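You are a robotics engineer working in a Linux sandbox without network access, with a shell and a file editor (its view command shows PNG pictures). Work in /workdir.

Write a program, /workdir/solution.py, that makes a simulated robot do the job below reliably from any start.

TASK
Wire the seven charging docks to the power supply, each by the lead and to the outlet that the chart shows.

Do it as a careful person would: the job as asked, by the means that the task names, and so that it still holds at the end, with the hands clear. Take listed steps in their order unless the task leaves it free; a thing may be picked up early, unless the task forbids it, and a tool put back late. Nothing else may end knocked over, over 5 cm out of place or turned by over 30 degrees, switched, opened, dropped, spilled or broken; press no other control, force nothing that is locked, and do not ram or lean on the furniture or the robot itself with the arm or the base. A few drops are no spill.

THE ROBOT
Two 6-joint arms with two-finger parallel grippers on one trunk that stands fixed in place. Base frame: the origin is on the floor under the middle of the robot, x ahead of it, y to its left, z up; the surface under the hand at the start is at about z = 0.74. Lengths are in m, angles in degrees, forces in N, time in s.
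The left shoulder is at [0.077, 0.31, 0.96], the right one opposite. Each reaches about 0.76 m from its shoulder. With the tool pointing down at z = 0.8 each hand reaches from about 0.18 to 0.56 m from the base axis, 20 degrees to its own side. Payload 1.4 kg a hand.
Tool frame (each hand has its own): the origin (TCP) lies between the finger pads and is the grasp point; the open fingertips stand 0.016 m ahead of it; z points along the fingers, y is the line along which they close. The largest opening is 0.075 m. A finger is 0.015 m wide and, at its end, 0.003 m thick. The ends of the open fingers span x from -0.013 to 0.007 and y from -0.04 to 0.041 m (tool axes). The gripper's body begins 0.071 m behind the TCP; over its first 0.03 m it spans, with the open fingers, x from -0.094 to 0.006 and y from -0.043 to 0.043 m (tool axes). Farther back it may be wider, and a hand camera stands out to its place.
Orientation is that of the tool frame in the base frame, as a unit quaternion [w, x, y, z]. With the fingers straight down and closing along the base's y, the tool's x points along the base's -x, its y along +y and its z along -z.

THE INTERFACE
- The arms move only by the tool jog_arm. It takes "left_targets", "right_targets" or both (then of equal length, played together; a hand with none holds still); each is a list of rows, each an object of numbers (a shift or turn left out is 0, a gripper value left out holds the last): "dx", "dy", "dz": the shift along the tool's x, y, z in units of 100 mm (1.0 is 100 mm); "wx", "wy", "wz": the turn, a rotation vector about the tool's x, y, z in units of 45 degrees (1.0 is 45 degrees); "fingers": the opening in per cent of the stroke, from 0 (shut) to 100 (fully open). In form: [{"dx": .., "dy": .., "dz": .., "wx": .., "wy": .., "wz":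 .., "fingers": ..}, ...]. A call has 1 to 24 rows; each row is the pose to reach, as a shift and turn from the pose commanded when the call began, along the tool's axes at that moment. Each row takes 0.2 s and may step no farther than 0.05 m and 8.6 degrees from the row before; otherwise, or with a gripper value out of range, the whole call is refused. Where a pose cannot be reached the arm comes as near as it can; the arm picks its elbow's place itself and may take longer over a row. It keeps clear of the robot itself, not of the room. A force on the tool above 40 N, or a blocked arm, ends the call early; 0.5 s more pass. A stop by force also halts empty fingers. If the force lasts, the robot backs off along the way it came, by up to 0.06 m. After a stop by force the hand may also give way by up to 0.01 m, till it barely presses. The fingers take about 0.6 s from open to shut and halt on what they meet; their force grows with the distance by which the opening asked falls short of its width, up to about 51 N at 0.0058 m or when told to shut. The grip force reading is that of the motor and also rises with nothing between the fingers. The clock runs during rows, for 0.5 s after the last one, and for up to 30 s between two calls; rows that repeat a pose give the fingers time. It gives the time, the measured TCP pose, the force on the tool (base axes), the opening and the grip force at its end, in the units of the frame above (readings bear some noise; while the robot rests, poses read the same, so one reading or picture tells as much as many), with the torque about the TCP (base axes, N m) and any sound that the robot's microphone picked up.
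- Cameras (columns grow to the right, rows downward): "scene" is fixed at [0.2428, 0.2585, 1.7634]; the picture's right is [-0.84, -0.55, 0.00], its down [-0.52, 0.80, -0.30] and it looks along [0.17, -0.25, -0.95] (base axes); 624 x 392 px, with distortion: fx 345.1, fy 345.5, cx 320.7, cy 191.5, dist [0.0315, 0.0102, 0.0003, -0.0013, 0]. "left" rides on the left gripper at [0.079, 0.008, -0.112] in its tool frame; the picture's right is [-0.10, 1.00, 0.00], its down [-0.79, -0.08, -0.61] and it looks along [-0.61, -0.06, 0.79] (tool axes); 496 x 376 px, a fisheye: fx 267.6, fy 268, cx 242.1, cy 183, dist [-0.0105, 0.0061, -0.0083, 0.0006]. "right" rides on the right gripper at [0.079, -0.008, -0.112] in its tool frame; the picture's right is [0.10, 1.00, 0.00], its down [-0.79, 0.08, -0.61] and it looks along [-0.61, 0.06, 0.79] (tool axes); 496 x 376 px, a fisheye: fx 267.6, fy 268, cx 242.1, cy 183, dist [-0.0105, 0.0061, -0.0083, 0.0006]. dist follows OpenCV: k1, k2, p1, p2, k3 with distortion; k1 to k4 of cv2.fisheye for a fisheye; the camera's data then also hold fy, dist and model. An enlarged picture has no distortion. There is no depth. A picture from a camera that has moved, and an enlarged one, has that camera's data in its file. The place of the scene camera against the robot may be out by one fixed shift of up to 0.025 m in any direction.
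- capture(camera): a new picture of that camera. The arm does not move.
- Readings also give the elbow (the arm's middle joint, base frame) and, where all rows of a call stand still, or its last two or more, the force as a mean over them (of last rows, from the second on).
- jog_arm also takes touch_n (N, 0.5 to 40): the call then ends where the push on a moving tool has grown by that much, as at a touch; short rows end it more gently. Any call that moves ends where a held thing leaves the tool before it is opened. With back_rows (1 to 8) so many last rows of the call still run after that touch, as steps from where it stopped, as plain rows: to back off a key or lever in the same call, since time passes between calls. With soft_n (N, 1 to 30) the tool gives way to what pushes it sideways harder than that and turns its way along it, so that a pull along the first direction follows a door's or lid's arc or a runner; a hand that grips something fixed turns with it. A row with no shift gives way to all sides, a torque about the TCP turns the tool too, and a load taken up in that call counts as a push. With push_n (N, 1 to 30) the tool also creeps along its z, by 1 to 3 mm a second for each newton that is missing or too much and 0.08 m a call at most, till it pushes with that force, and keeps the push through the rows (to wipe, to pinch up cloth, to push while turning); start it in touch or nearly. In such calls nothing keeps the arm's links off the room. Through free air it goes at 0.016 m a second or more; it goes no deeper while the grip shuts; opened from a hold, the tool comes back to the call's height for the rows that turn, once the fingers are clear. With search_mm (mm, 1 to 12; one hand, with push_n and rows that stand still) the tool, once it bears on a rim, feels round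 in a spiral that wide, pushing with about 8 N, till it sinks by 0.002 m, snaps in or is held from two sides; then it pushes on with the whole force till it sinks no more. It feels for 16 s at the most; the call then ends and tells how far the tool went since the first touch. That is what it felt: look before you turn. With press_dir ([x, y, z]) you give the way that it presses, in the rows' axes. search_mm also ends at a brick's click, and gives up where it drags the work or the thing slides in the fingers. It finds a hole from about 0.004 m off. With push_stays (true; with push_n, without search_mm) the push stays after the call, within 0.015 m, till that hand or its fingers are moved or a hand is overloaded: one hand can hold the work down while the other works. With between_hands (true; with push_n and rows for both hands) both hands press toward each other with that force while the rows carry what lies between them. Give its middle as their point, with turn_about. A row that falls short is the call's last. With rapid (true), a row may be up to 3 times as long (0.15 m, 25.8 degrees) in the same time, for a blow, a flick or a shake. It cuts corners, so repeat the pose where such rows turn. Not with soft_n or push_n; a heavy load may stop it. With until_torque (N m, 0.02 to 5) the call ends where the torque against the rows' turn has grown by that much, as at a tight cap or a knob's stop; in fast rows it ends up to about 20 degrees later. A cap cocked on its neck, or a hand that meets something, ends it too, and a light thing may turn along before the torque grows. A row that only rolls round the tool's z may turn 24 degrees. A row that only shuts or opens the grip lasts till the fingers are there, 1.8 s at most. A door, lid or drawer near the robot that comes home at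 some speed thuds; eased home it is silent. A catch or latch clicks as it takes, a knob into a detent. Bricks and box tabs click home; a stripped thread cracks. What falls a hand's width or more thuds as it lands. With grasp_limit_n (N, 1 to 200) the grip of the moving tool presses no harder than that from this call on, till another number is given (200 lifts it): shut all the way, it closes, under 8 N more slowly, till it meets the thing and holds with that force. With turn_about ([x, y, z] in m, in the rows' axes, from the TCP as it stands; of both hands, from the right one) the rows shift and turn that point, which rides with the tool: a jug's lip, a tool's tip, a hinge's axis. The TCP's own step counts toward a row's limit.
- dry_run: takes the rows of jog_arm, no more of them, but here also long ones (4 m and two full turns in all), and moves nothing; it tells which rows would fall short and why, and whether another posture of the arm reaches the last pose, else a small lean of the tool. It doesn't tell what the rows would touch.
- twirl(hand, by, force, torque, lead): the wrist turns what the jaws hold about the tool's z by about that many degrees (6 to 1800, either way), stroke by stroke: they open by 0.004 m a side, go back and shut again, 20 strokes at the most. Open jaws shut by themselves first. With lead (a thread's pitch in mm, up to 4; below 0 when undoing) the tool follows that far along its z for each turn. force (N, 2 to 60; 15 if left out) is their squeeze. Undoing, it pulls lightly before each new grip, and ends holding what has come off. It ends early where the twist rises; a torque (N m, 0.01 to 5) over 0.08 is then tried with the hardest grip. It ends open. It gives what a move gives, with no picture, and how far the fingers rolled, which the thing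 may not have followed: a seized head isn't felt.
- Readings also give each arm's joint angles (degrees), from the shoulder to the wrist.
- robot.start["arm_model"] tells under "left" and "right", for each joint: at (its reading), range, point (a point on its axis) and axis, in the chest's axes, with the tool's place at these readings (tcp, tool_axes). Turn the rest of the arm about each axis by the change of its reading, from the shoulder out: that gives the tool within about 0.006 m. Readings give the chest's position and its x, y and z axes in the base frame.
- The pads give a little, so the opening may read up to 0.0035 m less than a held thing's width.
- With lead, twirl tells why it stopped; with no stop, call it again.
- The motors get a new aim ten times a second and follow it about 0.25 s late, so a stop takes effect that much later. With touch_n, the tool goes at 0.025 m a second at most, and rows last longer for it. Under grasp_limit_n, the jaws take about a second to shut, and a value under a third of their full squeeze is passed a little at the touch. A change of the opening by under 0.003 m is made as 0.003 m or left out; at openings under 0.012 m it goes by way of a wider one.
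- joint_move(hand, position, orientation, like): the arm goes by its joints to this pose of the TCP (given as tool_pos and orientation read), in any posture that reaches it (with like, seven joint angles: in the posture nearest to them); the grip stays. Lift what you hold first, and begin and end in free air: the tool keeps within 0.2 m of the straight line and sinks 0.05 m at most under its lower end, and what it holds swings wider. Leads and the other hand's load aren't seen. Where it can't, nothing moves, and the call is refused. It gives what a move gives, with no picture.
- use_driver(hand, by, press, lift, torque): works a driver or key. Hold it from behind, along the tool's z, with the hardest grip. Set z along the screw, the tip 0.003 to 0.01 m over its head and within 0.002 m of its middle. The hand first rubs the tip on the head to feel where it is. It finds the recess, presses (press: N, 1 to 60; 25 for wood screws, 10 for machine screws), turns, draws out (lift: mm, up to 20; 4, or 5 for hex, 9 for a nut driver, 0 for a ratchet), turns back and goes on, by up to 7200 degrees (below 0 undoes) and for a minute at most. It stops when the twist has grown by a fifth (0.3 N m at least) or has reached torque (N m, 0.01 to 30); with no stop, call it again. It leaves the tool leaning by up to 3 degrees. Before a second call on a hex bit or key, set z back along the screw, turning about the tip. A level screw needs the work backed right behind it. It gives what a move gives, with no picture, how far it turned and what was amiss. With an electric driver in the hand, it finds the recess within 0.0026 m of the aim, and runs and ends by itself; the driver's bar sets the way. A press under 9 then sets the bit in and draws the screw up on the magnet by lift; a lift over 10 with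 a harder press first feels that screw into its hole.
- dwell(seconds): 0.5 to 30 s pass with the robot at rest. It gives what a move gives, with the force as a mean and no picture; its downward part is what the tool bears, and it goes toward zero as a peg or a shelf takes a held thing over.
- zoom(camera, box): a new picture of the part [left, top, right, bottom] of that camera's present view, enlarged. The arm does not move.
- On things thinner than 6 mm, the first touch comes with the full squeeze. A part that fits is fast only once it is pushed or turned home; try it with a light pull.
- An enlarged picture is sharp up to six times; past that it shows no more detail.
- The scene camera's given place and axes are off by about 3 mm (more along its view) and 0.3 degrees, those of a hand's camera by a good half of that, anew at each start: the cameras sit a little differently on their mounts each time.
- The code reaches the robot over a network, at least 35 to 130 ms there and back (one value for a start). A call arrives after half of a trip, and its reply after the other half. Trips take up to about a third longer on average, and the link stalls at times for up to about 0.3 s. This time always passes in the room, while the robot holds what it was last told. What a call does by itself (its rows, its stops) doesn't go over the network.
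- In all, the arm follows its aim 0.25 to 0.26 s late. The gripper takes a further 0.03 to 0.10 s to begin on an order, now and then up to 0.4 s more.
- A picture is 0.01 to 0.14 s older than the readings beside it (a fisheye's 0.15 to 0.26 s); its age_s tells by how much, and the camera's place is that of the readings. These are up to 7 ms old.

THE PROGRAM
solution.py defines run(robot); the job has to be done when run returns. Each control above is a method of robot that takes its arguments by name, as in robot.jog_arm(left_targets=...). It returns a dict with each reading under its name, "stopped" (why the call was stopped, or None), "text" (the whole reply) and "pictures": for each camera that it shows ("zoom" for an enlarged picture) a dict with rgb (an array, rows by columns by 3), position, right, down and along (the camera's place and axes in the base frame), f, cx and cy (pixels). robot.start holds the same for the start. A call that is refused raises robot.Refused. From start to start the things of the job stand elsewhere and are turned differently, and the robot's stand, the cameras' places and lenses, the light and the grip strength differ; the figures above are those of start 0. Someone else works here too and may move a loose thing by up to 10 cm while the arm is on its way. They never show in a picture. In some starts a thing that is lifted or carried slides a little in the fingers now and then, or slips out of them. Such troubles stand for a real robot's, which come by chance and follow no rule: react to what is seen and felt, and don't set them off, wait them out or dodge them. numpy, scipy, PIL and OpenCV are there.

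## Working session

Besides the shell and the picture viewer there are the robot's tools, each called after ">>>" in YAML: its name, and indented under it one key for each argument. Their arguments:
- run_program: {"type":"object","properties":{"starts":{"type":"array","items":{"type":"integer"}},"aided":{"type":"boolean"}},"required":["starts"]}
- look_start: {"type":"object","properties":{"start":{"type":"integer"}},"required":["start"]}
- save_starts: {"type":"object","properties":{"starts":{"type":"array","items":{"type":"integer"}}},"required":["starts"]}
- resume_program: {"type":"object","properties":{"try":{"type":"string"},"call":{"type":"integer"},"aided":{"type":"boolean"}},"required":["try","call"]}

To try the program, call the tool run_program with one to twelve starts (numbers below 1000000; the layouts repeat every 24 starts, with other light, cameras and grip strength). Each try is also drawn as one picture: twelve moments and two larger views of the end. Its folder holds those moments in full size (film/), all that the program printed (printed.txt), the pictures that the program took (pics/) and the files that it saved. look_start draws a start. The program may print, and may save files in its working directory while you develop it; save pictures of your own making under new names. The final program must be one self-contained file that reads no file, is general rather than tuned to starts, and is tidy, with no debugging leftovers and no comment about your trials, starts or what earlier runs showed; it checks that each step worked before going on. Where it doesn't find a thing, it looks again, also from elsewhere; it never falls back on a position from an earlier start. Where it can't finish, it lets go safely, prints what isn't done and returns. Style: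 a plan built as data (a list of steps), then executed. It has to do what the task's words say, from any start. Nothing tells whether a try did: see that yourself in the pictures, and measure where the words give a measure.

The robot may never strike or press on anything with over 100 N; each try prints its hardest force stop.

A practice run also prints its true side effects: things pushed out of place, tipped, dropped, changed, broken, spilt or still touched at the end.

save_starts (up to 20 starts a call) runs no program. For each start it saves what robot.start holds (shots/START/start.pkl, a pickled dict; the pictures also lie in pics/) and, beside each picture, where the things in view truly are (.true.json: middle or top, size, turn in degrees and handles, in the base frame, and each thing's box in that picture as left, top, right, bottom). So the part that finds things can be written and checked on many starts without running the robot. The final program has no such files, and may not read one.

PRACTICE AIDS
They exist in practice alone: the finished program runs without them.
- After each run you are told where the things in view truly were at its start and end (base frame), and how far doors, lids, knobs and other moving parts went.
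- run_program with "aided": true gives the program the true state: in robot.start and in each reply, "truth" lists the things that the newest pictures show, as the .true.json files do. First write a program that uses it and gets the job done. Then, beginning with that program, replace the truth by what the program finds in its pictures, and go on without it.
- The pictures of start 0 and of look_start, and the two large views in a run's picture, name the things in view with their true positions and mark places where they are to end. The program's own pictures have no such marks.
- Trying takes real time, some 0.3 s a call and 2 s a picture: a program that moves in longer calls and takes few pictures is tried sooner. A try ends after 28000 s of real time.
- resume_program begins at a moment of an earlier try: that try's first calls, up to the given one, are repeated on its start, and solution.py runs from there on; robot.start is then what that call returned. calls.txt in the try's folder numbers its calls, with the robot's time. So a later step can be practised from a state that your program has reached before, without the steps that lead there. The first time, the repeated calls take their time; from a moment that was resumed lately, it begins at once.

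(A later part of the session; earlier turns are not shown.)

View /workdir/v/a.png

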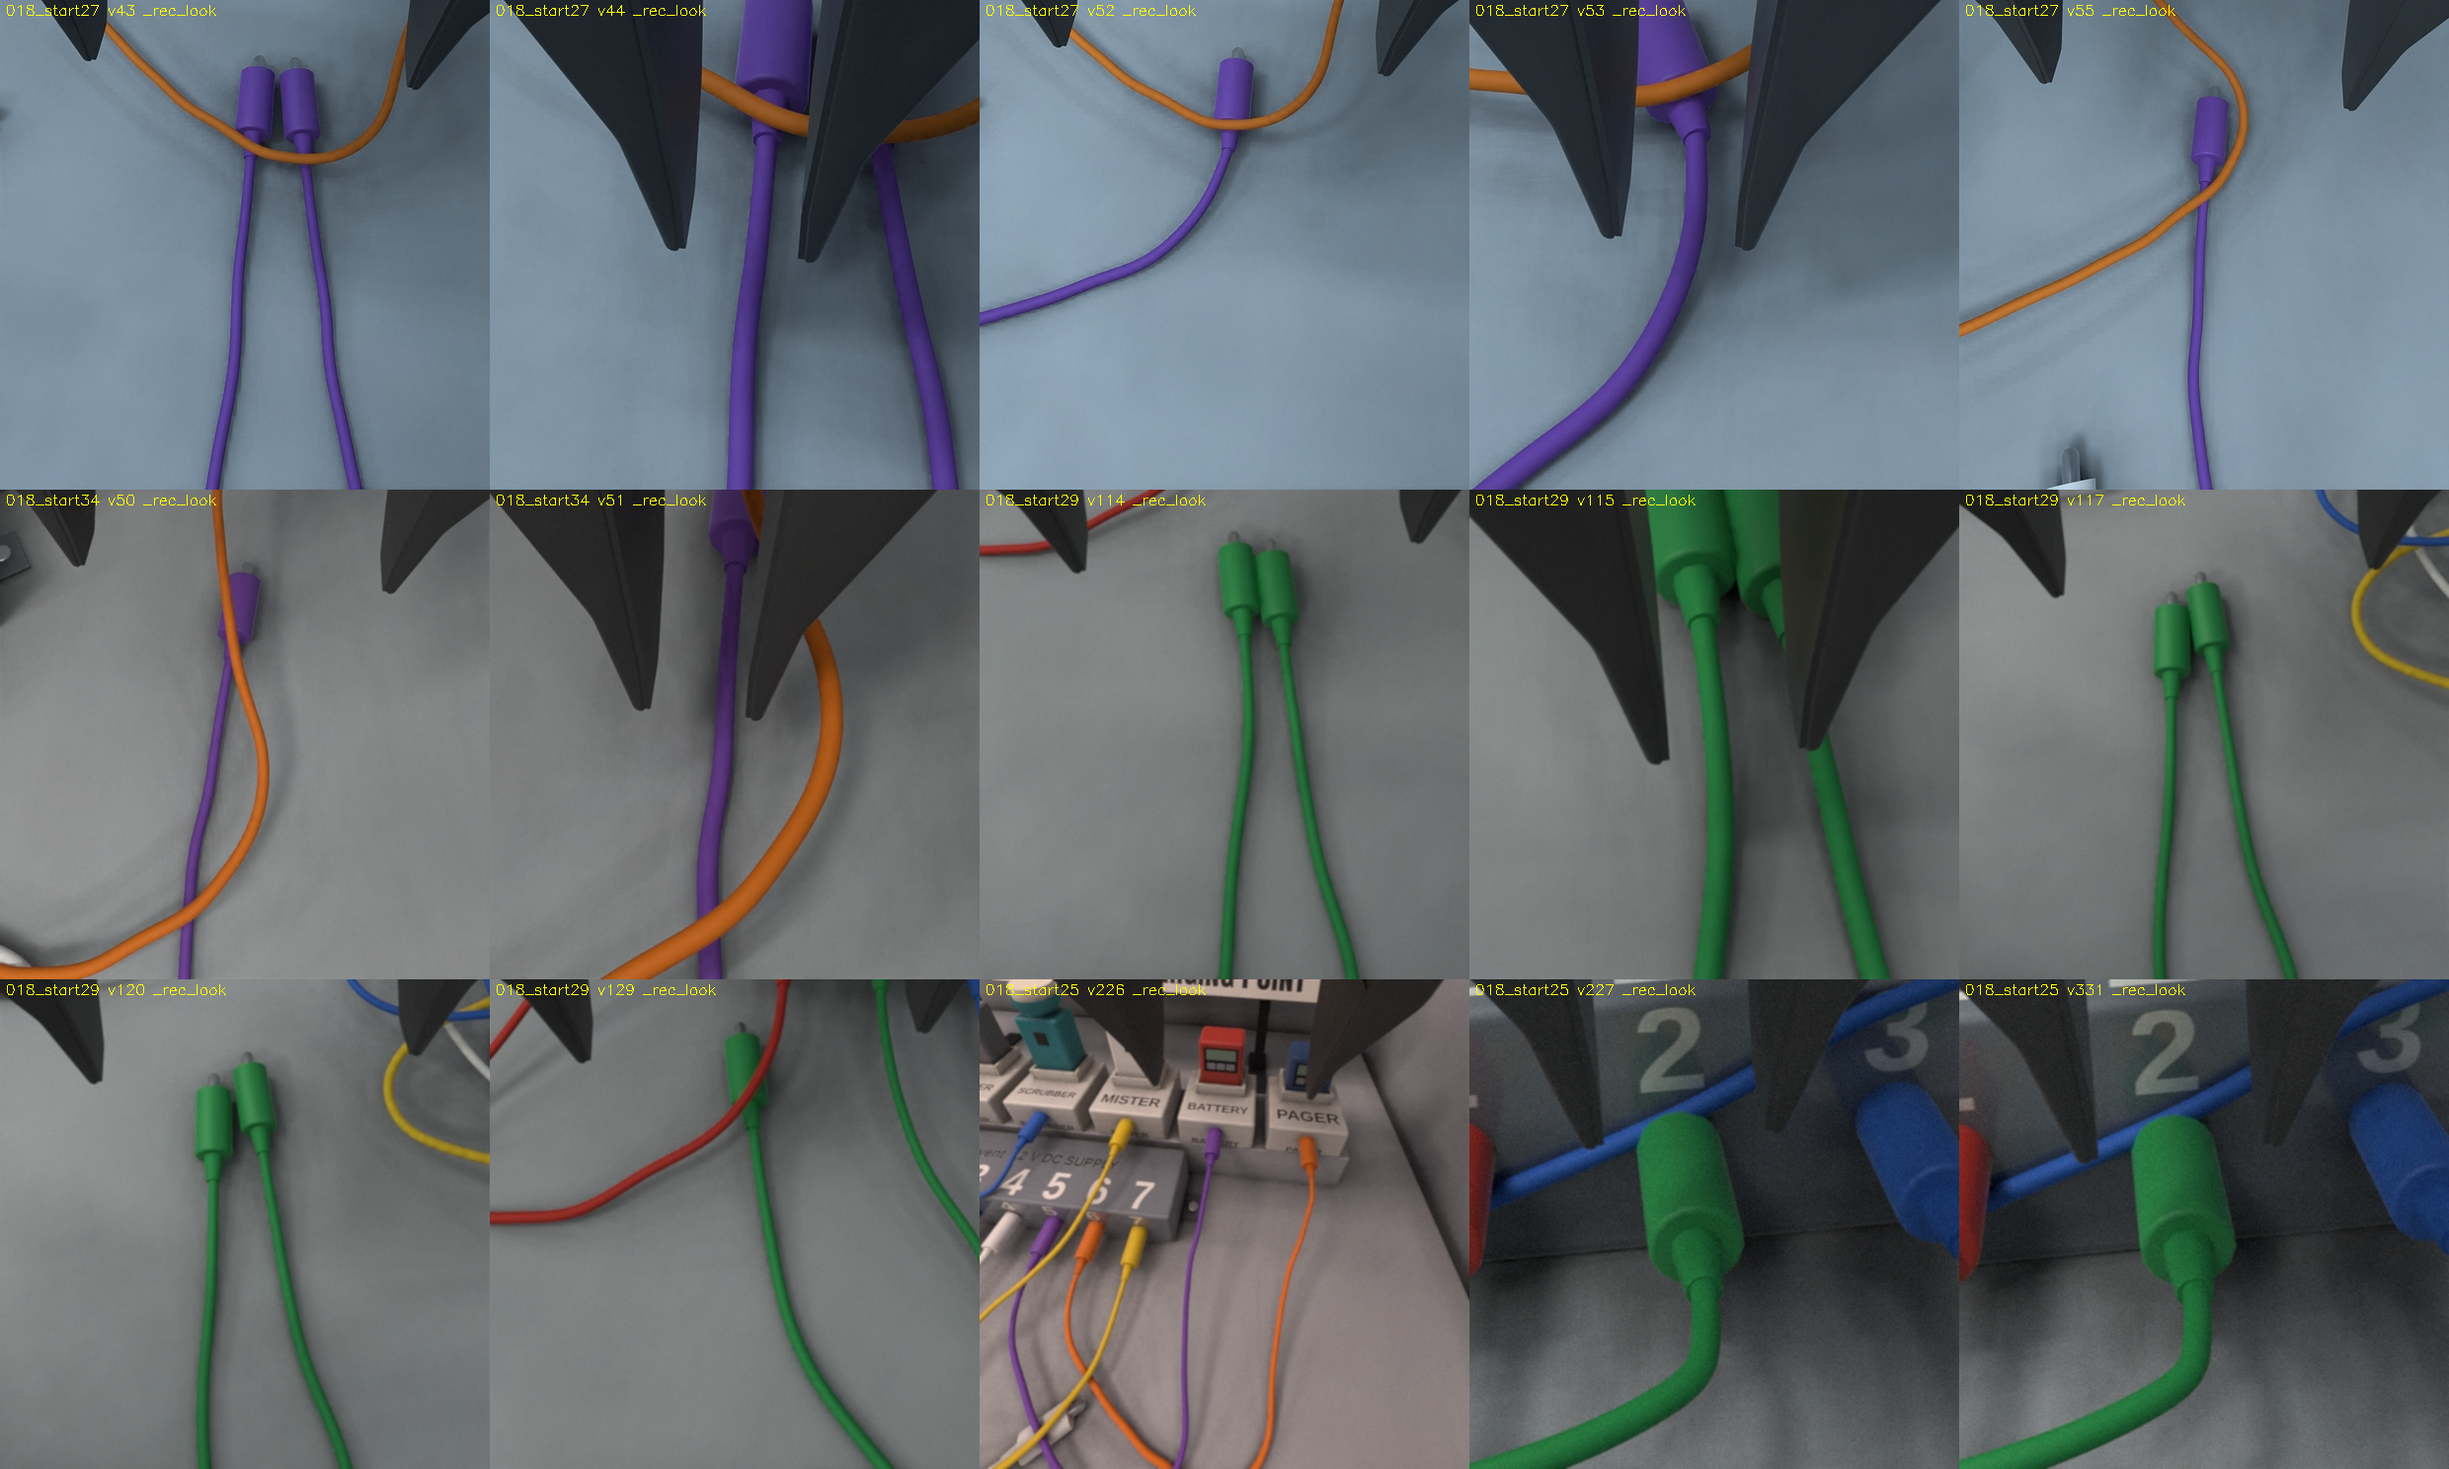

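```bash
cd /workdir; ls; wc -l src/*; cat dev/build.sh; cat src/g_job.py
```

```text
__pycache__
dev
pics
runs
shots
solution.py
src
src_old14
src_old16
src_old17
start0
v
  153 src/a_base.py
  122 src/b_station.py
  250 src/c_plugs.py
  296 src/d_arm.py
   69 src/e_cell.py
  283 src/f_hand.py
  394 src/g_job.py
 1567 total
#!/bin/bash
cd /workdir
cat src/[a-z]_*.py dev/tail_rec.py > solution.py
echo "MODE='${1:-A}'" >> solution.py
python3 -m py_compile solution.py
# ------------------------------------------------------------------------------------ the job

LEADS = {socket: colour for outlet, colour, dock in CHART for socket in (f"outlet {outlet}", f"{dock} dock")}

# A way to take a plug: to "insert" it at once, to "move" it first, or to "tug" it by its cable.
# The place is what the fingers close on, and the hold is that place in the tool frame.
Grip = collections.namedtuple("Grip", "cost purpose plug arm place hold")


class Job:
    """Knows where the plugs lie and which are in, and carries out the plan's steps."""

    def __init__(self, robot):
        self.arms = {name: Arm(robot, name) for name in ("left", "right")}
        self.arms["left"].partner, self.arms["right"].partner = self.arms["right"], self.arms["left"]
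        self.ready = []  # the arms that know where the station is
        self.lying = {colour: [] for colour in COLOURS}  # loose plugs, the last seen at the end
        self.plugged = set()
        self.tried = []  # the grips made since the last plug went in
        self.attempted = set()  # the sockets that a plug has been brought to
        self.overview = None
        self.stagger = itertools.cycle((0, 35 * MM, -35 * MM))  # so that no search repeats the last one

    def use(self, arm):
        """Gets the other arm out of this one's way."""
        park(arm.partner)
        return arm

    def nearest_arm(self, y):
        if not self.ready:
            raise Trouble("neither hand has found the station")
        return min(self.ready, key=lambda arm: abs(apply(arm.base, [0, arm.side * 0.31, 0])[1] - y))

    def wired(self):
        """The colours of the leads that are plugged in at one end or both."""
        return {LEADS[socket] for socket in self.plugged}

    def loose_ends(self, colour):
        return 2 - sum(LEADS[socket] == colour for socket in self.plugged)

    # Finding plugs.

    def loose_plugs(self, view, colour, area):
        """The plugs of a lead that a picture shows lying in an area, not those in sockets."""
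        eye = view.camera[:3, 3]
        homes = [seated(socket)[:3, 3] for socket in self.plugged if LEADS[socket] == colour]
        found = [(merit, plug) for merit, plug in find_plugs(view, colour, area)
                 if all(np.linalg.norm(np.cross(home - eye, unit(plug[:3, 3] - eye))) > 11 * MM for home in homes)]
        return [plug for rank, (merit, plug) in enumerate(found[:self.loose_ends(colour)]) if rank == 0 or merit > 1.35]

    def survey(self, y, colours, arm, x=-215 * MM, tilt=0.0):
        """Looks down on the table round y and notes the loose plugs of these colours there."""
        spots = [(hand, tool_pose([x, y * share, 160 * MM], tilt))
                 for share in (1, 0.8, 0.6) for hand in (arm, self.nearest_arm(y))]
        arm, spot = next(((hand, spot) for hand, spot in spots if hand.reaches(spot)), (None, None))
        if arm is None:
            return []
        self.use(arm).move(spot, pace=45 * MM, opening=STROKE)
        area = (x - 85 * MM, 65 * MM, max(y - 170 * MM, -385 * MM), min(y + 170 * MM, 425 * MM))
        self.overview = arm.look([(depth, side, TABLE) for depth in area[:2] for side in area[2:]])
        seen = []
        for colour in colours:
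            found = self.loose_plugs(self.overview, colour, area)
            others = [plug for plug in self.lying[colour] if all(distance(plug, new) > 25 * MM for new in found)]
            self.lying[colour] = (others + found)[-2:]
            seen += found
        say("survey", arm.name, round(y * 1000), *[c + show(p) for c in colours for p in self.lying[c] if any(p is q for q in seen)])
        return seen

    def find(self, colour, toward):
        """Looks for the loose plugs of a lead: where they were last, then all over the table."""
        known = [plug[1, 3] for plug in self.lying[colour]] or [toward]
        hint = np.mean([y for y in known if abs(y - known[-1]) < 120 * MM])
        arm = self.nearest_arm(toward)
        sweep = np.arange(-300, 301, 100) * MM + next(self.stagger)
        for y in dict.fromkeys([hint, toward, *sorted(sweep, key=lambda y: abs(y - hint))]):
            seen = (self.survey(y, [colour], arm) or self.survey(y, [colour], arm, -140 * MM, 12 * DEG)
                    or self.inspect(arm, colour, plug_pose(-60 * MM, y, TABLE + RADIUS, 0))[0])
            if seen:
                return seen
        raise Trouble(f"no loose {colour} plug is in sight")

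    def inspect(self, arm, colour, plug):
        """Looks down on a plug and its cable from close by. Returns the plugs there and the picture."""
        heading = (heading_of(plug) + np.pi / 2) % np.pi - np.pi / 2
        spots = ((hand, tool_pose(plug[:3, 3] + turn([0, 0, heading * share]) @ [-back * MM, 0, 125 * MM],
                                  tilt * DEG, heading * share))
                 for share in (1, 0.5, 0) for hand in (arm, self.nearest_arm(plug[1, 3]))
                 for back, tilt in ((40, 0), (25, 10), (0, 0), (60, 20), (100, 20)))
        arm, spot = next(((hand, spot) for hand, spot in spots
                          if clearance(spot, self.plugged) > 10 * MM and hand.reaches(spot)), (None, None))
        view = self.overview
        if arm is not None:
            self.use(arm).move(spot, pace=40 * MM, opening=STROKE)
            tail = plug[:3, 3] + turn([0, 0, heading]) @ [-120 * MM, 0, 0]
            view = arm.look(np.vstack([box_round(plug[:3, 3], [45 * MM, 65 * MM, 0]), tail]))
        x, y = plug[:2, 3]
        return self.loose_plugs(view, colour, (x - 50 * MM, x + 50 * MM, y - 60 * MM, y + 60 * MM)), view

    # Choosing how to take a plug and where to put it.

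    def can_grasp(self, arm, place, hold):
        tools = [shifted(tool_for(place, hold), UP * rise * MM) for rise in (0, 75, 20, 40)]
        return all(clearance(tool, self.plugged) > 1 * MM for tool in tools) and all(map(arm.reaches, tools[:2]))

    def body_grips(self, view, colour, plug, socket):
        """Ways to take a plug by its body, dearer the more other things lie on it or beside it."""
        own, others = lead_masks(view, colour)
        leads = np.maximum(own, others)
        straight = {(arm, tilt): 0.04 * (not can_insert(arm, socket, holding(tilt * DEG), 58 * DEG))
                    for arm in self.ready for tilt in (30, 36, 22) if socket}
        for behind, reverse in itertools.product((4, 1, 7, -3, -7), (False, True)):
            xs = (np.arange(-9, 12) - behind) * (1 - 2 * reverse)
            near, wide = (max(share_of(view, leads, plug, xs, side * np.arange(10, far)) for side in (-1, 1))
                          for far in (15, 23))
            crowding = (1.3 * share_of(view, others, plug, xs, range(-6, 7), 3) + 0.5 * max(0, wide - 0.45)
                        + 0.4 * share_of(view, others, plug, range(-14, 20), range(-6, 7), 3))
            for arm, tilt, shallow in itertools.product(self.ready, (30, 36, 22, 43, 12, 3), (False, True)):
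                hold = holding(tilt * DEG, behind * MM, 3.5 * MM * shallow, reverse)
                cost = (crowding + (0.04 + 0.15 * near if shallow else 0.35 * near) + 0.002 * abs(behind - 4)
                        + 0.002 * abs(tilt - 30) + 0.3 * reverse)
                yield Grip(cost + 0.2, "move", plug, arm, plug, hold)
                if (arm, tilt) in straight and behind > 0 and not reverse:
                    yield Grip(cost + straight[arm, tilt], "insert", plug, arm, plug, hold)

    def cable_grips(self, view, colour, plug):
        """Ways to take a plug's cable where it lies bare on the table."""
        own, others = lead_masks(view, colour)
        leads, beside = np.maximum(own, others), np.r_[-12:-4, 5:13]
        tugs = sum(grip.purpose == "tug" for grip in self.tried)
        for frame in trace_cable(view, colour, plug, 125 * MM)[5:-1]:
            place = shifted(frame, UP * (TABLE + CABLE - frame[2, 3]))
            cost = (0.27 + 0.08 * tugs + 0.6 * (1 - share_of(view, own, frame, range(-9, 10), [0]))
                    + share_of(view, leads, frame, range(-10, 17), beside) + 0.7 * distance(place, plug) - 0.035)
            for arm, tilt, reverse in itertools.product(self.ready, (3, 20), (False, True)):
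                yield Grip(cost + 0.002 * tilt + 0.2 * reverse, "tug", plug, arm, place, holding(tilt * DEG, 0, 0, reverse))

    def choose(self, view, colour, plugs, toward, socket, sure=True):
        """The cheapest grip that an arm can make.

        Plugs that are not surely seen are only tugged. So, by preference, is the second plug of
        a lead that runs under a wired one: lifting it would thread one through the other.
        """
        def price(grip):
            gaps = np.array([distance(tool_for(grip.place, grip.hold), tool_for(old.place, old.hold)) for old in self.tried])
            return (grip.cost + 0.5 * np.linalg.norm(grip.plug[:3, 3] - toward)
                    + 0.02 * (grip.arm is not self.nearest_arm(toward[1] if grip.purpose == "insert" else grip.plug[1, 3]))
                    + np.sum(0.03 * np.exp(-(gaps / (3 * MM)) ** 2) + 0.13 * np.exp(-(gaps / (14 * MM)) ** 2)))

        grips, covers = [], self.wired() - {colour} if colour in self.wired() else ()
        for plug in plugs:
            depth = last_crossing(view, colour, plug, covers, 70 * MM)
            say("crossing", round(depth * 1000))
            ways = [*self.cable_grips(view, colour, plug), *(self.body_grips(view, colour, plug, socket) if sure else ())]
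            grips += [way._replace(cost=way.cost + 0.45 * (distance(way.place, plug) < depth)) for way in ways]
        for grip in sorted(grips, key=price):
            if self.can_grasp(grip.arm, grip.place, grip.hold):
                if grip.purpose != "insert" or can_insert(grip.arm, socket, grip.hold):
                    return grip
        raise Trouble(f"no hand can get at the {colour} plug")

    def free_spot(self, arm, colour, plug, hold, wish, socket, facing=0.0):
        """A bare place near wish for a held plug, from where it can be taken to its socket."""
        own, others = lead_masks(self.overview, colour)
        taken = np.maximum(0.3 * own, others)
        room = np.stack(np.broadcast_arrays(np.arange(-24, 27, 3)[:, None], np.arange(-18, 19, 2), 0), axis=-1) * MM
        plugs = np.array([other[:3, 3] for others in self.lying.values() for other in others] + [plug[:3, 3]])
        options = []
        for x, y, heading in itertools.product(range(-155, -45, 15), range(-320, 321, 10), (0, -30, 30, -60, 60, -90, 90)):
            spot = plug_pose(x * MM, y * MM, TABLE + RADIUS, heading * DEG)
            if np.linalg.norm(plugs - spot[:3, 3], axis=1).min() > 30 * MM:
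                pixels = self.overview.project(apply(spot, room))
                crowd = sample(taken, pixels).mean() + 0.1 * (1 - self.overview.inside(pixels).mean())
                options.append((np.linalg.norm(spot[:2, 3] - wish) + 0.5 * crowd + 0.08 * abs(heading * DEG - facing), spot))
        takers = [(other, holding(tilt * DEG)) for other in self.ready for tilt in (30, 36)
                  if socket is None or can_insert(other, socket, holding(tilt * DEG))]
        fallback = None
        for _, spot in sorted(options, key=lambda option: option[0])[:1500]:
            if self.can_grasp(arm, spot, hold):
                if any(self.can_grasp(other, shifted(spot, [0, -other.side * 20 * MM, 0]), grip) for other, grip in takers):
                    return spot
                fallback = spot if fallback is None else fallback
        if fallback is None:
            raise Trouble("there is no place to lay the plug down")
        return fallback

    def note_move(self, colour, plug, spot=None):
        """Notes that a plug is gone from its place, and where it lies now."""
        self.lying[colour] = [other for other in self.lying[colour] if distance(other, plug) > 20 * MM]
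        self.lying[colour] += [] if spot is None else [spot]

    def take(self, colour, plugs, toward, landing, socket=None):
        """Picks up one of these plugs, or only tugs it free. Returns the grip; None after a tug.

        A lead that lies under a wired one, or out at the side, is drawn out to landing.
        """
        astray = colour not in self.wired() and any(
            abs(plug[1, 3]) > 340 * MM or last_crossing(self.overview, colour, plug, self.wired(), 190 * MM) for plug in plugs)
        rough = min(plugs, key=lambda plug: np.linalg.norm(plug[:3, 3] - toward)
                    + 0.06 * sum(distance(old.plug, plug) < 20 * MM for old in self.tried))
        seen, view = self.inspect(self.nearest_arm((rough[1, 3] + toward[1]) / 2), colour, rough)
        grip = self.choose(view, colour, seen or [rough], toward, socket, bool(seen))
        say("choice", grip.purpose, grip.arm.name, "%.2f" % grip.cost, show(grip.plug), len(seen), "place", show(grip.place), "hold", show(tool_pose([0, 0, 0], TILT) @ grip.hold))
        self.tried.append(grip)
        arm, plug = self.use(grip.arm), grip.plug
        if grip.purpose == "tug":
            hold = grip.hold @ pose(position=[distance(grip.place, plug), 0, RADIUS - CABLE])
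            x, y, _ = apply(plug, [-70 * MM, 0, 0])
            spot = self.free_spot(arm, colour, plug, hold, [min(x, CLEAR - 15 * MM), y], socket, heading_of(plug))
            say("tug", colour, show(spot))
            grasp_cable(arm, colour, grip.place, grip.hold)
            self.note_move(colour, plug, spot)
            tug(arm, colour, hold, spot)
            return None
        hold = grasp(arm, colour, plug, grip.hold, view.camera[:3, 3] - plug[:3, 3])
        arm.move(backed_off(arm, arm.tool, 12 * MM, 20 * MM), backed_off(arm, arm.tool, 40 * MM, 36 * MM), pace=10 * MM)
        hold, view = check_hold(arm, colour, hold)
        draped = share_of(view, lead_masks(view, colour)[1], arm.tool @ hold, range(-12, 14), range(-5, 6), 6) > 0.06
        fit = (grip.purpose == "insert" and not draped and is_firm(arm, hold, 1 * MM)
               and can_insert(arm, socket, hold, 36 * DEG, 4 * MM))
        say("fit", fit, "draped", draped)
        self.note_move(colour, plug)
        if astray and is_firm(arm, hold):
            say("draw out", landing * 1000)
            self.lying[colour] = [plug_pose(*landing, TABLE + RADIUS, 0)]
            draw_out(arm, colour, landing, toward[1])
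        return grip._replace(hold=hold, purpose="insert" if fit else "move")

    def put(self, colour, grip, wish, socket=None):
        spot = self.free_spot(grip.arm, colour, grip.plug, grip.hold, wish, socket)
        say("put", colour, show(spot))
        self.lying[colour].append(spot)
        lay_down(grip.arm, colour, grip.hold, spot)

    # The steps of the plan.

    def get_bearings(self, hand):
        """Learns where the station is for one hand, and where the plugs lie on its side."""
        arm = self.use(self.arms[hand])
        calibrate(arm)
        if arm not in self.ready:
            self.ready.append(arm)
        for y in (70 * MM, 230 * MM):
            self.survey(arm.side * y, COLOURS, arm)

    def move_aside(self, colour, *spots):
        """Lays the loose plugs of a lead near these spots (mm), which are listed from left to right."""
        spots = np.array(spots) * MM
        for _ in range(3 * len(spots) - 2):
            plugs = self.find(colour, spots[0, 1])
            gaps = np.array([np.linalg.norm(spots - plug[:2, 3], axis=1) for plug in plugs])
            strays = [plug for plug, gap in zip(plugs, gaps) if gap.min() > 35 * MM]
            if not strays:
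                return
            plug = max(strays, key=lambda plug: plug[1, 3])
            spot = spots[np.argmax(gaps.min(axis=0) > 25 * MM)]
            grip = self.take(colour, [plug], np.r_[spot, TABLE], spots[0])
            if grip:
                self.put(colour, grip, spot)

    def connect(self, socket):
        """Puts a loose plug of the right lead into a socket."""
        colour, mouth = LEADS[socket], SOCKETS[socket]
        if socket in self.attempted:
            self.attempted.remove(socket)
            short = self.shortfalls({socket})[socket]
            if short is not None:
                return self.reseat(socket, short)
        mate = next(other for other in LEADS if LEADS[other] == colour and other != socket)
        span = SOCKETS[mate][1] - mouth[1]
        landing = np.array([-120 * MM, np.clip(SOCKETS[mate][1] + np.sign(span) * 30 * MM, -220 * MM, 220 * MM)])
        for _ in range(6):
            grip = self.take(colour, self.find(colour, mouth[1]), mouth, landing, socket)
            if grip and grip.purpose == "insert":
                break
            if grip:
                self.put(colour, grip, (grip.arm.tool @ grip.hold)[:2, 3], socket)
        else:
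            raise Trouble(f"the {colour} plug cannot be brought to {socket}")
        low, high = sorted((grip.arm.tool[1, 3], mouth[1]))
        if abs(span) < 100 * MM and any(low < plug[1, 3] < high for other, plugs in self.lying.items()
                                        for plug in plugs if other != colour and self.loose_ends(other)):
            say("swing")
            swing_over(grip.arm, colour, mouth[1], (220 if mate in self.plugged else 150) * MM)
        self.attempted.add(socket)
        insert(grip.arm, colour, socket, grip.hold)
        self.attempted.remove(socket)
        self.plugged.add(socket)
        self.tried.clear()
        let_go(grip.arm)

    def shortfalls(self, sockets):
        """How far the plug in each of these sockets stands out, as seen from above; None if absent."""
        readings, empty = collections.defaultdict(list), set()
        for y in np.array([200, 70, -70, -200, -270, -135, 0, 135, 270]) * MM:
            near = {socket for socket in self.plugged | sockets if abs(SOCKETS[socket][1] - y) < 135 * MM}
            if all(readings[socket] for socket in near & sockets - empty):
                continue
            arm = self.use(self.nearest_arm(y))
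            spots = [tool_pose([x * MM, y, 203 * MM], tilt * DEG) for x in (-5, -35, -65) for tilt in (15, 22)]
            arm.move(next(filter(arm.reaches, spots), spots[-1]), pace=45 * MM, opening=STROKE)
            view = arm.look(box_round([20 * MM, y, 27 * MM], [60 * MM, 150 * MM, 35 * MM]))
            for socket, short in standing_out(view, near).items():
                leads = np.maximum(*lead_masks(view, LEADS[socket]))
                if short is not None:
                    readings[socket].append(short)
                elif share_of(view, leads, seated(socket), range(-10, 6), range(-4, 5)) < 0.4:
                    empty.add(socket)
        say("shortfalls", {s: np.round(np.array(r) * 1000, 1).tolist() for s, r in sorted(readings.items())}, empty)
        return {socket: np.mean(readings[socket]) if readings[socket] else None if socket in empty else 3 * MM
                for socket in sockets}

    def reseat(self, socket, short):
        """Grips a plug that has crept out of its socket and pushes it home again."""
        options = [(arm, holding(tilt * DEG)) for tilt in (30, 36, 22) for arm in self.ready]
        arm, hold = next(((arm, hold) for arm, hold in options if can_insert(arm, socket, hold)), options[0])
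        self.use(arm).move(shifted(tool_for(seated(socket), hold), [-40 * MM, 0, 110 * MM]), pace=40 * MM)
        hold = grasp(arm, LEADS[socket], seated(socket, short), hold)
        if is_firm(arm, hold):
            push_home(arm, hold, SOCKETS[socket])
        self.plugged.add(socket)
        let_go(arm)

    def check_all(self):
        """Looks at every socket, and mends what is not right."""
        for last in (False, False, False, True):
            shorts = self.shortfalls(set(SOCKETS))
            self.plugged = {socket for socket, short in shorts.items() if short is not None}
            faults = [socket for socket in SOCKETS if socket not in self.plugged or abs(shorts[socket]) > 2 * MM]
            if not faults:
                return
            if last:
                raise Trouble("these may not be right: " + ", ".join(faults))
            for socket in faults:
                self.carry_out(("reseat", socket, shorts[socket]) if socket in self.plugged else ("connect", socket), 2)

    def finish(self):
        for arm in self.arms.values():
            park(arm)

    def carry_out(self, step, attempts):
        """Carries out a step, freeing the hands after each miss. Returns why it failed, or None."""
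        for _ in range(attempts):
            say("=====", step[0], step[1:])
            try:
                return getattr(self, step[0])(*step[1:])
            except (Trouble, self.arms["left"].robot.Refused) as trouble:
                say("TROUBLE", trouble)
                reason = str(trouble)
                for arm in self.ready:
                    free_hand(arm)
        return reason


def standing_out(view, sockets):
    """How far the plugs in these sockets stand out, measured against each other; None if unseen."""
    slack = np.r_[6 * MM, 4 * MM, 0.3 * MM, 1e-6, 2 * DEG, 2 * DEG]
    fits = {socket: max((fit_plug(view, LEADS[socket], seated(socket, short), slack, 6 * MM) for short in (0, 6 * MM)),
                        key=lambda fit: fit[1]) for socket in sockets}
    seen = [socket for socket in sockets if fits[socket][1] > 0.45]
    shorts = dict.fromkeys(sockets)
    if seen:
        homes = np.array([seated(socket)[:3, 3] for socket in seen])
        pixels = view.project([fits[socket][0][:3, 3] for socket in seen])
        fit_camera(view, homes, pixels, view.camera, np.r_[[2 * MM] * 3, [0.4 * DEG] * 3], 0.6)
        for socket, home, pixel in zip(seen, homes, pixels):
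            shorts[socket] = home[0] - view.on_plane(pixel, 2, home[2])[0]
    return shorts


def make_plan():
    """The steps, each as the name of one of Job's methods and its arguments.

    The order keeps finished loops off the leads that still wait, and fills each outlet before
    the cable of the dock above it comes to hang in the way.
    """
    outlet = {colour: ("connect", f"outlet {number}") for number, colour, _ in CHART}
    dock = {colour: ("connect", f"{name} dock") for _, colour, name in CHART}
    return [("get_bearings", "left"), ("get_bearings", "right"),
            outlet["white"], ("move_aside", "white", (-150, -60)),
            outlet["orange"], dock["orange"], outlet["purple"], dock["purple"], outlet["yellow"], dock["yellow"],
            ("move_aside", "green", (-135, 125), (-135, 80)),
            outlet["blue"], dock["blue"], outlet["red"], dock["red"], outlet["green"], dock["green"],
            dock["white"], ("check_all",), ("finish",)]


def run(robot):
    job = Job(robot)
    for step in make_plan():
        trouble = job.carry_out(step, 1 if step[0] == "check_all" else 5)
        if trouble:
            print("not done:", *step, "-", trouble)
```

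```bash
cd /workdir; cat src/f_hand.py
```

```text
# ------------------------------------------------------------------------- handling one plug

OPENING = 22 * MM
GRIPPED = (12 * MM, 14.4 * MM)  # the opening that is read with a plug's body alone in the fingers
EMPTY = 0.5 * MM  # an opening under this means that the fingers hold nothing
HEEL = np.array([6 * MM, 0, 16 * MM])  # the rear corner of the fingertips, in the tool frame
CARRY = 80 * MM  # the height at which a plug clears the station's sockets and the other leads
CLEAR = -135 * MM  # plugs this far back lie behind the loops of the leads that are wired
AT_REST = np.r_[4 * MM, 4 * MM, 1.5 * MM, 1e-6, 3 * DEG, 3 * DEG]  # slack of a plug seen before
IN_HAND = np.r_[4 * MM, 2 * MM, 1.5 * MM, 1e-6, 6 * DEG, 2 * DEG]  # slack of a held plug


def holding(tilt=TILT, behind=4 * MM, shallower=0.0, reverse=False):
    """The pose of a held plug in the tool frame, with the fingertips behind its middle."""
    plug = plug_pose(behind + 16 * MM * np.sin(tilt), 0, -11 * MM - shallower, np.pi * reverse)
    return np.linalg.inv(tool_pose([0, 0, 0], tilt)) @ plug


def seated(socket, short=0.0):
    """The pose of a plug in a socket, or this far short of it."""
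    return pose(position=SOCKETS[socket] - [HALF + short, 0, 0])


def tool_for(plug, hold):
    return plug @ np.linalg.inv(hold)


def is_firm(arm, hold, margin=0.0):
    """Whether the fingers have a plug's body so squarely that it cannot slip under a push."""
    along, _, height = apply(np.linalg.inv(hold), HEEL)
    return abs(along + 7.5 * MM) < 8.5 * MM - margin and height < 1 * MM - margin and 12.9 * MM < arm.width < GRIPPED[1]


def can_insert(arm, socket, hold, elbow=45 * DEG, room=7 * MM):
    tool = tool_for(seated(socket), hold)
    above = shifted(tool, [-42 * MM, 0, CARRY - SOCKETS[socket][2]])
    return clearance(tool) > room and arm.reaches(tool, elbow) and arm.reaches(above, elbow)


def backed_off(arm, tool, rise, back):
    """A pose above this one and behind it, as far as the arm has room for that."""
    forward = unit(np.cross(tool[:3, 1], UP))
    spots = [shifted(tool, UP * rise - forward * back * share) for share in (1, 0.6, 0.3, 0)]
    return next(filter(arm.reaches, spots), spots[-1])


def hover(arm, place, hold, opening):
    """Comes in from behind, under what hangs over a place, and looks at it from close by."""
    tool = tool_for(place, hold)
    arm.move(backed_off(arm, tool, 75 * MM, 40 * MM), opening=opening)
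    arm.move(backed_off(arm, tool, 30 * MM, 14 * MM), pace=20 * MM)
    return arm.look(box_round(place[:3, 3] + UP * 5 * MM, [34 * MM, 30 * MM, 17 * MM]))


def close_on(arm, place, hold):
    """Lowers the fingers the last of the way round a plug or a cable, and shuts them."""
    cradle, middle = hold[:3, 3], place[:3, 3]
    arm.move(shifted(tool_for(place, hold), UP * 12 * MM), pace=10 * MM)
    arm.trim(cradle, middle, place[:3, :2].T, 1 * MM)
    arm.creep(cradle, middle, free=False)
    short = (apply(arm.tool, cradle) - middle)[2]
    if short > 2 * MM:
        arm.creep(cradle, middle - UP * min(short, 5 * MM), free=False)
    say("down", round(short * 1000, 1), (apply(arm.tool, cradle) - middle) * 1000)
    arm.grip(0)


def grasp(arm, colour, plug, hold, sight=UP):
    """Comes down on a plug and closes on it. Returns its pose in the hand.

    The plug may lie higher than was thought, along the line of sight on which it was seen.
    """
    view = hover(arm, plug, hold, OPENING)
    x, y = plug[:2, 3]
    priors = [shifted(plug, sight / sight[2] * rise * MM) for rise in (0, 6, 12)]
    priors += [other for _, other in find_plugs(view, colour, (x - 16 * MM, x + 16 * MM, y - 16 * MM, y + 16 * MM))
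               if other[:3, 0] @ plug[:3, 0] > 0.9 and abs((other[:3, 3] - plug[:3, 3]) @ plug[:3, 1]) < 9 * MM]
    fits = [fit_plug(view, colour, prior, AT_REST, 5 * MM) for prior in priors]
    say("hover", *[show(p) + " %.2f" % a for p, a in fits])
    plug, agreement = max(fits, key=lambda fit: fit[1] - 0.01 * fit[0][2, 3] / MM - 0.01 * distance(fit[0], plug) / MM)
    if agreement < 0.4:
        raise Trouble(f"the {colour} plug is no longer where it was")
    close_on(arm, plug, hold)
    if arm.width > GRIPPED[1]:
        say("too wide", arm.width)
        arm.grip(OPENING - 2 * MM)
        arm.creep(hold[:3, 3], plug[:3, 3] + UP * 3.5 * MM, free=False)
        arm.grip(0)
    say("grip", arm.width)
    if arm.width < GRIPPED[0]:
        raise Trouble(f"the fingers missed the {colour} plug")
    slip = (np.linalg.inv(plug) @ arm.tool @ hold)[:3, 3]
    return hold @ pose(position=-slip * [1, 0, 1])


def grasp_cable(arm, colour, place, hold):
    """Comes down on a cable that lies on the table and closes on it."""
    view = hover(arm, place, hold, 17 * MM)
    own, offsets = lead_masks(view, colour)[0], np.arange(-9, 9.1, 0.5)
    shares = [share_of(view, own, place, range(-6, 7), offset + np.arange(-2.5, 3)) - 0.02 * abs(offset)
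              for offset in offsets]
    say("cable", offsets[np.argmax(shares)], round(max(shares), 2))
    if max(shares) < 0.4:
        raise Trouble(f"the {colour} cable is no longer where it was")
    close_on(arm, shifted(place, place[:3, 1] * offsets[np.argmax(shares)] * MM), hold)
    say("grip", arm.width)
    if arm.width < EMPTY:
        raise Trouble(f"the fingers missed the {colour} cable")


def check_hold(arm, colour, hold, also=()):
    """Measures how the plug sits in the fingers. Returns that and the picture."""
    view = arm.look(np.vstack([apply(arm.tool @ hold, box_round([0, 0, 0], [20 * MM, 16 * MM, 14 * MM])), *also]))
    plug, agreement = fit_plug(view, colour, arm.tool @ hold, IN_HAND, shaded=colour == "white")
    say("held", show(tool_pose([0, 0, 0], TILT) @ np.linalg.inv(arm.tool) @ plug), round(agreement, 2), "heel", apply(np.linalg.inv(plug) @ arm.tool, HEEL) * 1000, "expected", apply(np.linalg.inv(hold), HEEL) * 1000, "w", arm.width)
    if arm.width < GRIPPED[0] or agreement < 0.35:
        raise Trouble(f"the {colour} plug sits badly in the fingers")
    return np.linalg.inv(arm.tool) @ plug, view


def haul(arm, colour, *tools, pace=25 * MM):
    """Takes what the hand holds through these poses in stages, feeling for a snagged lead."""
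    least = GRIPPED[0] if arm.width > GRIPPED[0] else EMPTY
    for tool in tools:
        for stage in stages(arm.tool, tool, 70 * MM):
            before = arm.tool
            arm.move(stage, pace=pace)
            say("  haul", show(arm.tool @ holding()), "strain %.1f" % (arm.strain / DEG), arm.width)
            if arm.width < least:
                raise Trouble(f"the {colour} lead slipped out of the fingers")
            if arm.strain > 5 * DEG:
                arm.move(before, free=False)
                raise Trouble(f"the {colour} lead is snagged")


def carry(arm, colour, hold, goal, height):
    """Takes the held plug over to goal at this height."""
    rise = height - (arm.tool @ hold)[2, 3]
    lift = [backed_off(arm, arm.tool, rise, 0.3 * rise)] if rise > 12 * MM else []
    over = [tool_for(shifted(goal, UP * (height - goal[2, 3])), hold)] if height > goal[2, 3] + 8 * MM else []
    haul(arm, colour, *lift, *over, tool_for(goal, hold))


def aloft(arm, x, y, z, tilts=(30, 45, 60, 75, 90)):
    """A pose that the arm reaches at this height, as near to x and y as it can."""
    spots = (tool_pose([x + ahead * MM, y + arm.side * aside * MM, z], tilt * DEG)
             for aside in range(0, 300, 30) for ahead in (0, 20, 40) for tilt in tilts)
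    return next(filter(arm.reaches, spots), arm.tool)


def swing_over(arm, colour, y, height):
    """Takes the held plug sideways in an arc, so that its cable is lifted over the other leads."""
    rise = max(CARRY - arm.tool[2, 3], 0)
    haul(arm, colour, backed_off(arm, arm.tool, rise, 0.3 * rise), aloft(arm, -55 * MM, y, height))


def draw_out(arm, colour, landing, toward):
    """Lifts a lead by the held plug till it hangs clear of the others, and lays it on top of them.

    The plug is tipped up as it rises, so that what lies on it slides off. The other plug comes
    down near landing, and the hand ends beside that, on the side of toward.
    """
    x, y = min(arm.tool[0, 3], -80 * MM), np.clip(arm.tool[1, 3], -330 * MM, 330 * MM)
    back, side = landing
    offset = np.copysign(max(abs(toward - side) / 2, 60 * MM), toward - side)
    up = [aloft(arm, x, y, z * MM, (75, 60, 45, 90)) for z in (130, 250, 360, 460)]
    down = [aloft(arm, back + ahead * MM, side, z * MM) for ahead, z in ((30, 460), (30, 370), (-50, 260))]
    haul(arm, colour, *up, *down, aloft(arm, -110 * MM, side + offset, 130 * MM))


def withdraw(arm):
    """Lifts a hand above the leads."""
    rise = 115 * MM - arm.tool[2, 3]
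    if rise > 10 * MM:
        arm.move(backed_off(arm, arm.tool, rise, 35 * MM))


def let_go(arm):
    """Opens the fingers a little and lifts them clear."""
    arm.relax()
    arm.grip(OPENING)
    arm.move(backed_off(arm, arm.tool, 36 * MM, 9 * MM), pace=12 * MM, free=False)
    withdraw(arm)


def lay_down(arm, colour, hold, spot):
    far = np.linalg.norm(difference(spot, arm.tool @ hold)[:2]) > 80 * MM
    carry(arm, colour, hold, shifted(spot, UP * 12 * MM), 50 * MM if far else 20 * MM)
    arm.creep(hold[:3, 3], spot[:3, 3] + UP * 1 * MM, free=False)
    let_go(arm)


def tug(arm, colour, hold, spot):
    """Draws a plug by its held cable out from under what lies on it, and trails it to a spot."""
    out = shifted(arm.tool, UP * 10 * MM - (arm.tool @ hold)[:3, 0] * 35 * MM)
    end = shifted(tool_for(spot, hold), UP * 8 * MM)
    way = [out] if arm.reaches(out) and clearance(out) > 0 else []
    if abs(difference(end, (way or [arm.tool])[0])[:3] @ spot[:3, 1]) > 25 * MM:
        way.append(shifted(end, UP * 25 * MM + spot[:3, 0] * 45 * MM))
    haul(arm, colour, *way, end, pace=15 * MM)
    let_go(arm)


def push(arm, hold, mouth, depth, forces):
    """Pushes the held plug along the socket's axis. Returns how far its tip is from the mouth."""
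    tip = apply(hold, TIP)
    arm.press(tool_for(pose(position=mouth - TIP + [depth, 0, 0]), hold), tip, forces)
    say("  push", forces, (apply(arm.tool, tip) - mouth) * 1000, arm.width, arm.sounds)
    return apply(arm.tool, tip) - mouth


def push_home(arm, hold, mouth):
    """Pushes ever harder while the plug stays on the socket's axis. Returns whether it went in."""
    def is_straight(off):
        return np.abs(off[1:]).max() < 5 * MM and is_firm(arm, hold)

    arm.sounds = ""
    for depth, forces, deepest in ((8, (4, 4), 14), (10, (8, 11, 11), 18), (11, (11, 15, 18, 20, 20), 20),
                                   (12, (12, 18, 23, 26, 26), 22)):
        off = push(arm, hold, mouth, depth * MM, forces)
        if "snap" in arm.sounds:
            return True
        if off[0] > deepest * MM or not is_straight(off):
            break
    off = push(arm, hold, mouth, -10 * MM, (0, 0))
    if off[0] > 0 and is_straight(off):
        push(arm, hold, mouth, 12 * MM, (10, 18, 24, 28, 31, 31))
        return True
    return False


def insert(arm, colour, socket, hold):
    """Lines the held plug up with the socket by sight and pushes it in till it snaps."""
    mouth, across = SOCKETS[socket], np.eye(3)[1:]

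    def line_up():
        arm.move(tool_for(seated(socket, 32 * MM), hold), tool_for(seated(socket, 22 * MM), hold), pace=8 * MM)

    def measure():
        measured, view = check_hold(arm, colour, hold, box_round(mouth, [0, 10 * MM, 10 * MM]))
        if not (is_firm(arm, measured) and can_insert(arm, socket, measured, 33 * DEG, 2 * MM)):
            raise Trouble(f"the {colour} plug has shifted in the fingers")
        return measured, view

    carry(arm, colour, hold, seated(socket, 42 * MM), CARRY)
    line_up()
    take_bearings(arm, arm.look(box=WIDE))
    for aside in np.array([(0, 0, 0), (0, 0, -1.5), (0, 0, 1.5), (0, 2, 0), (0, -2, 0)]) * MM:
        hold, view = measure()
        if np.linalg.norm(difference(arm.tool @ hold, seated(socket))[4:]) > 2.5 * DEG:
            line_up()
            hold, view = measure()
        pixel = find_socket(view, mouth)
        goal = (mouth if pixel is None else view.on_plane(pixel, 0, mouth[0])) + aside
        tip = apply(hold, TIP)
        say("socket", pixel is not None, (goal - mouth) * 1000, "tip", (apply(arm.tool, tip) - goal) * 1000, "bias", arm.bias / DEG, "elbow %d" % (arm.joints[2] / DEG))
        arm.trim(tip, goal, across, 1.5 * MM)
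        arm.creep(tip, goal - [3 * MM, 0, 0])
        arm.trim(tip, goal, across)
        say("near", (apply(arm.tool, tip) - goal) * 1000)
        if np.abs(across @ (apply(arm.tool, tip) - goal)).max() < 2 * MM:
            arm.creep(tip, goal + [7 * MM, 0, 0], free=False)
            say("poke", (apply(arm.tool, tip) - goal) * 1000)
            if push_home(arm, hold, goal):
                return
        line_up()
    raise Trouble(f"the {colour} plug does not go into {socket}")


def free_hand(arm):
    """Lays down whatever a hand holds after a step went wrong, and lifts it."""
    x, y, z = arm.tool[:3, 3]
    if EMPTY < arm.width < 16 * MM and z > 5 * MM:
        spots = [tool_pose([min(x, back), y, TABLE + 23 * MM], tilt) for back in (CLEAR, -90 * MM) for tilt in (TILT, 0)]
        down = next(filter(arm.reaches, spots), spots[2])
        with contextlib.suppress(Trouble):
            arm.move(shifted(arm.tool, [down[0, 3] - x, 0, 0]), down, pace=15 * MM, free=False)
    with contextlib.suppress(Trouble):
        if arm.width < OPENING - 1 * MM or z < 20 * MM:
            let_go(arm)
        withdraw(arm)
```

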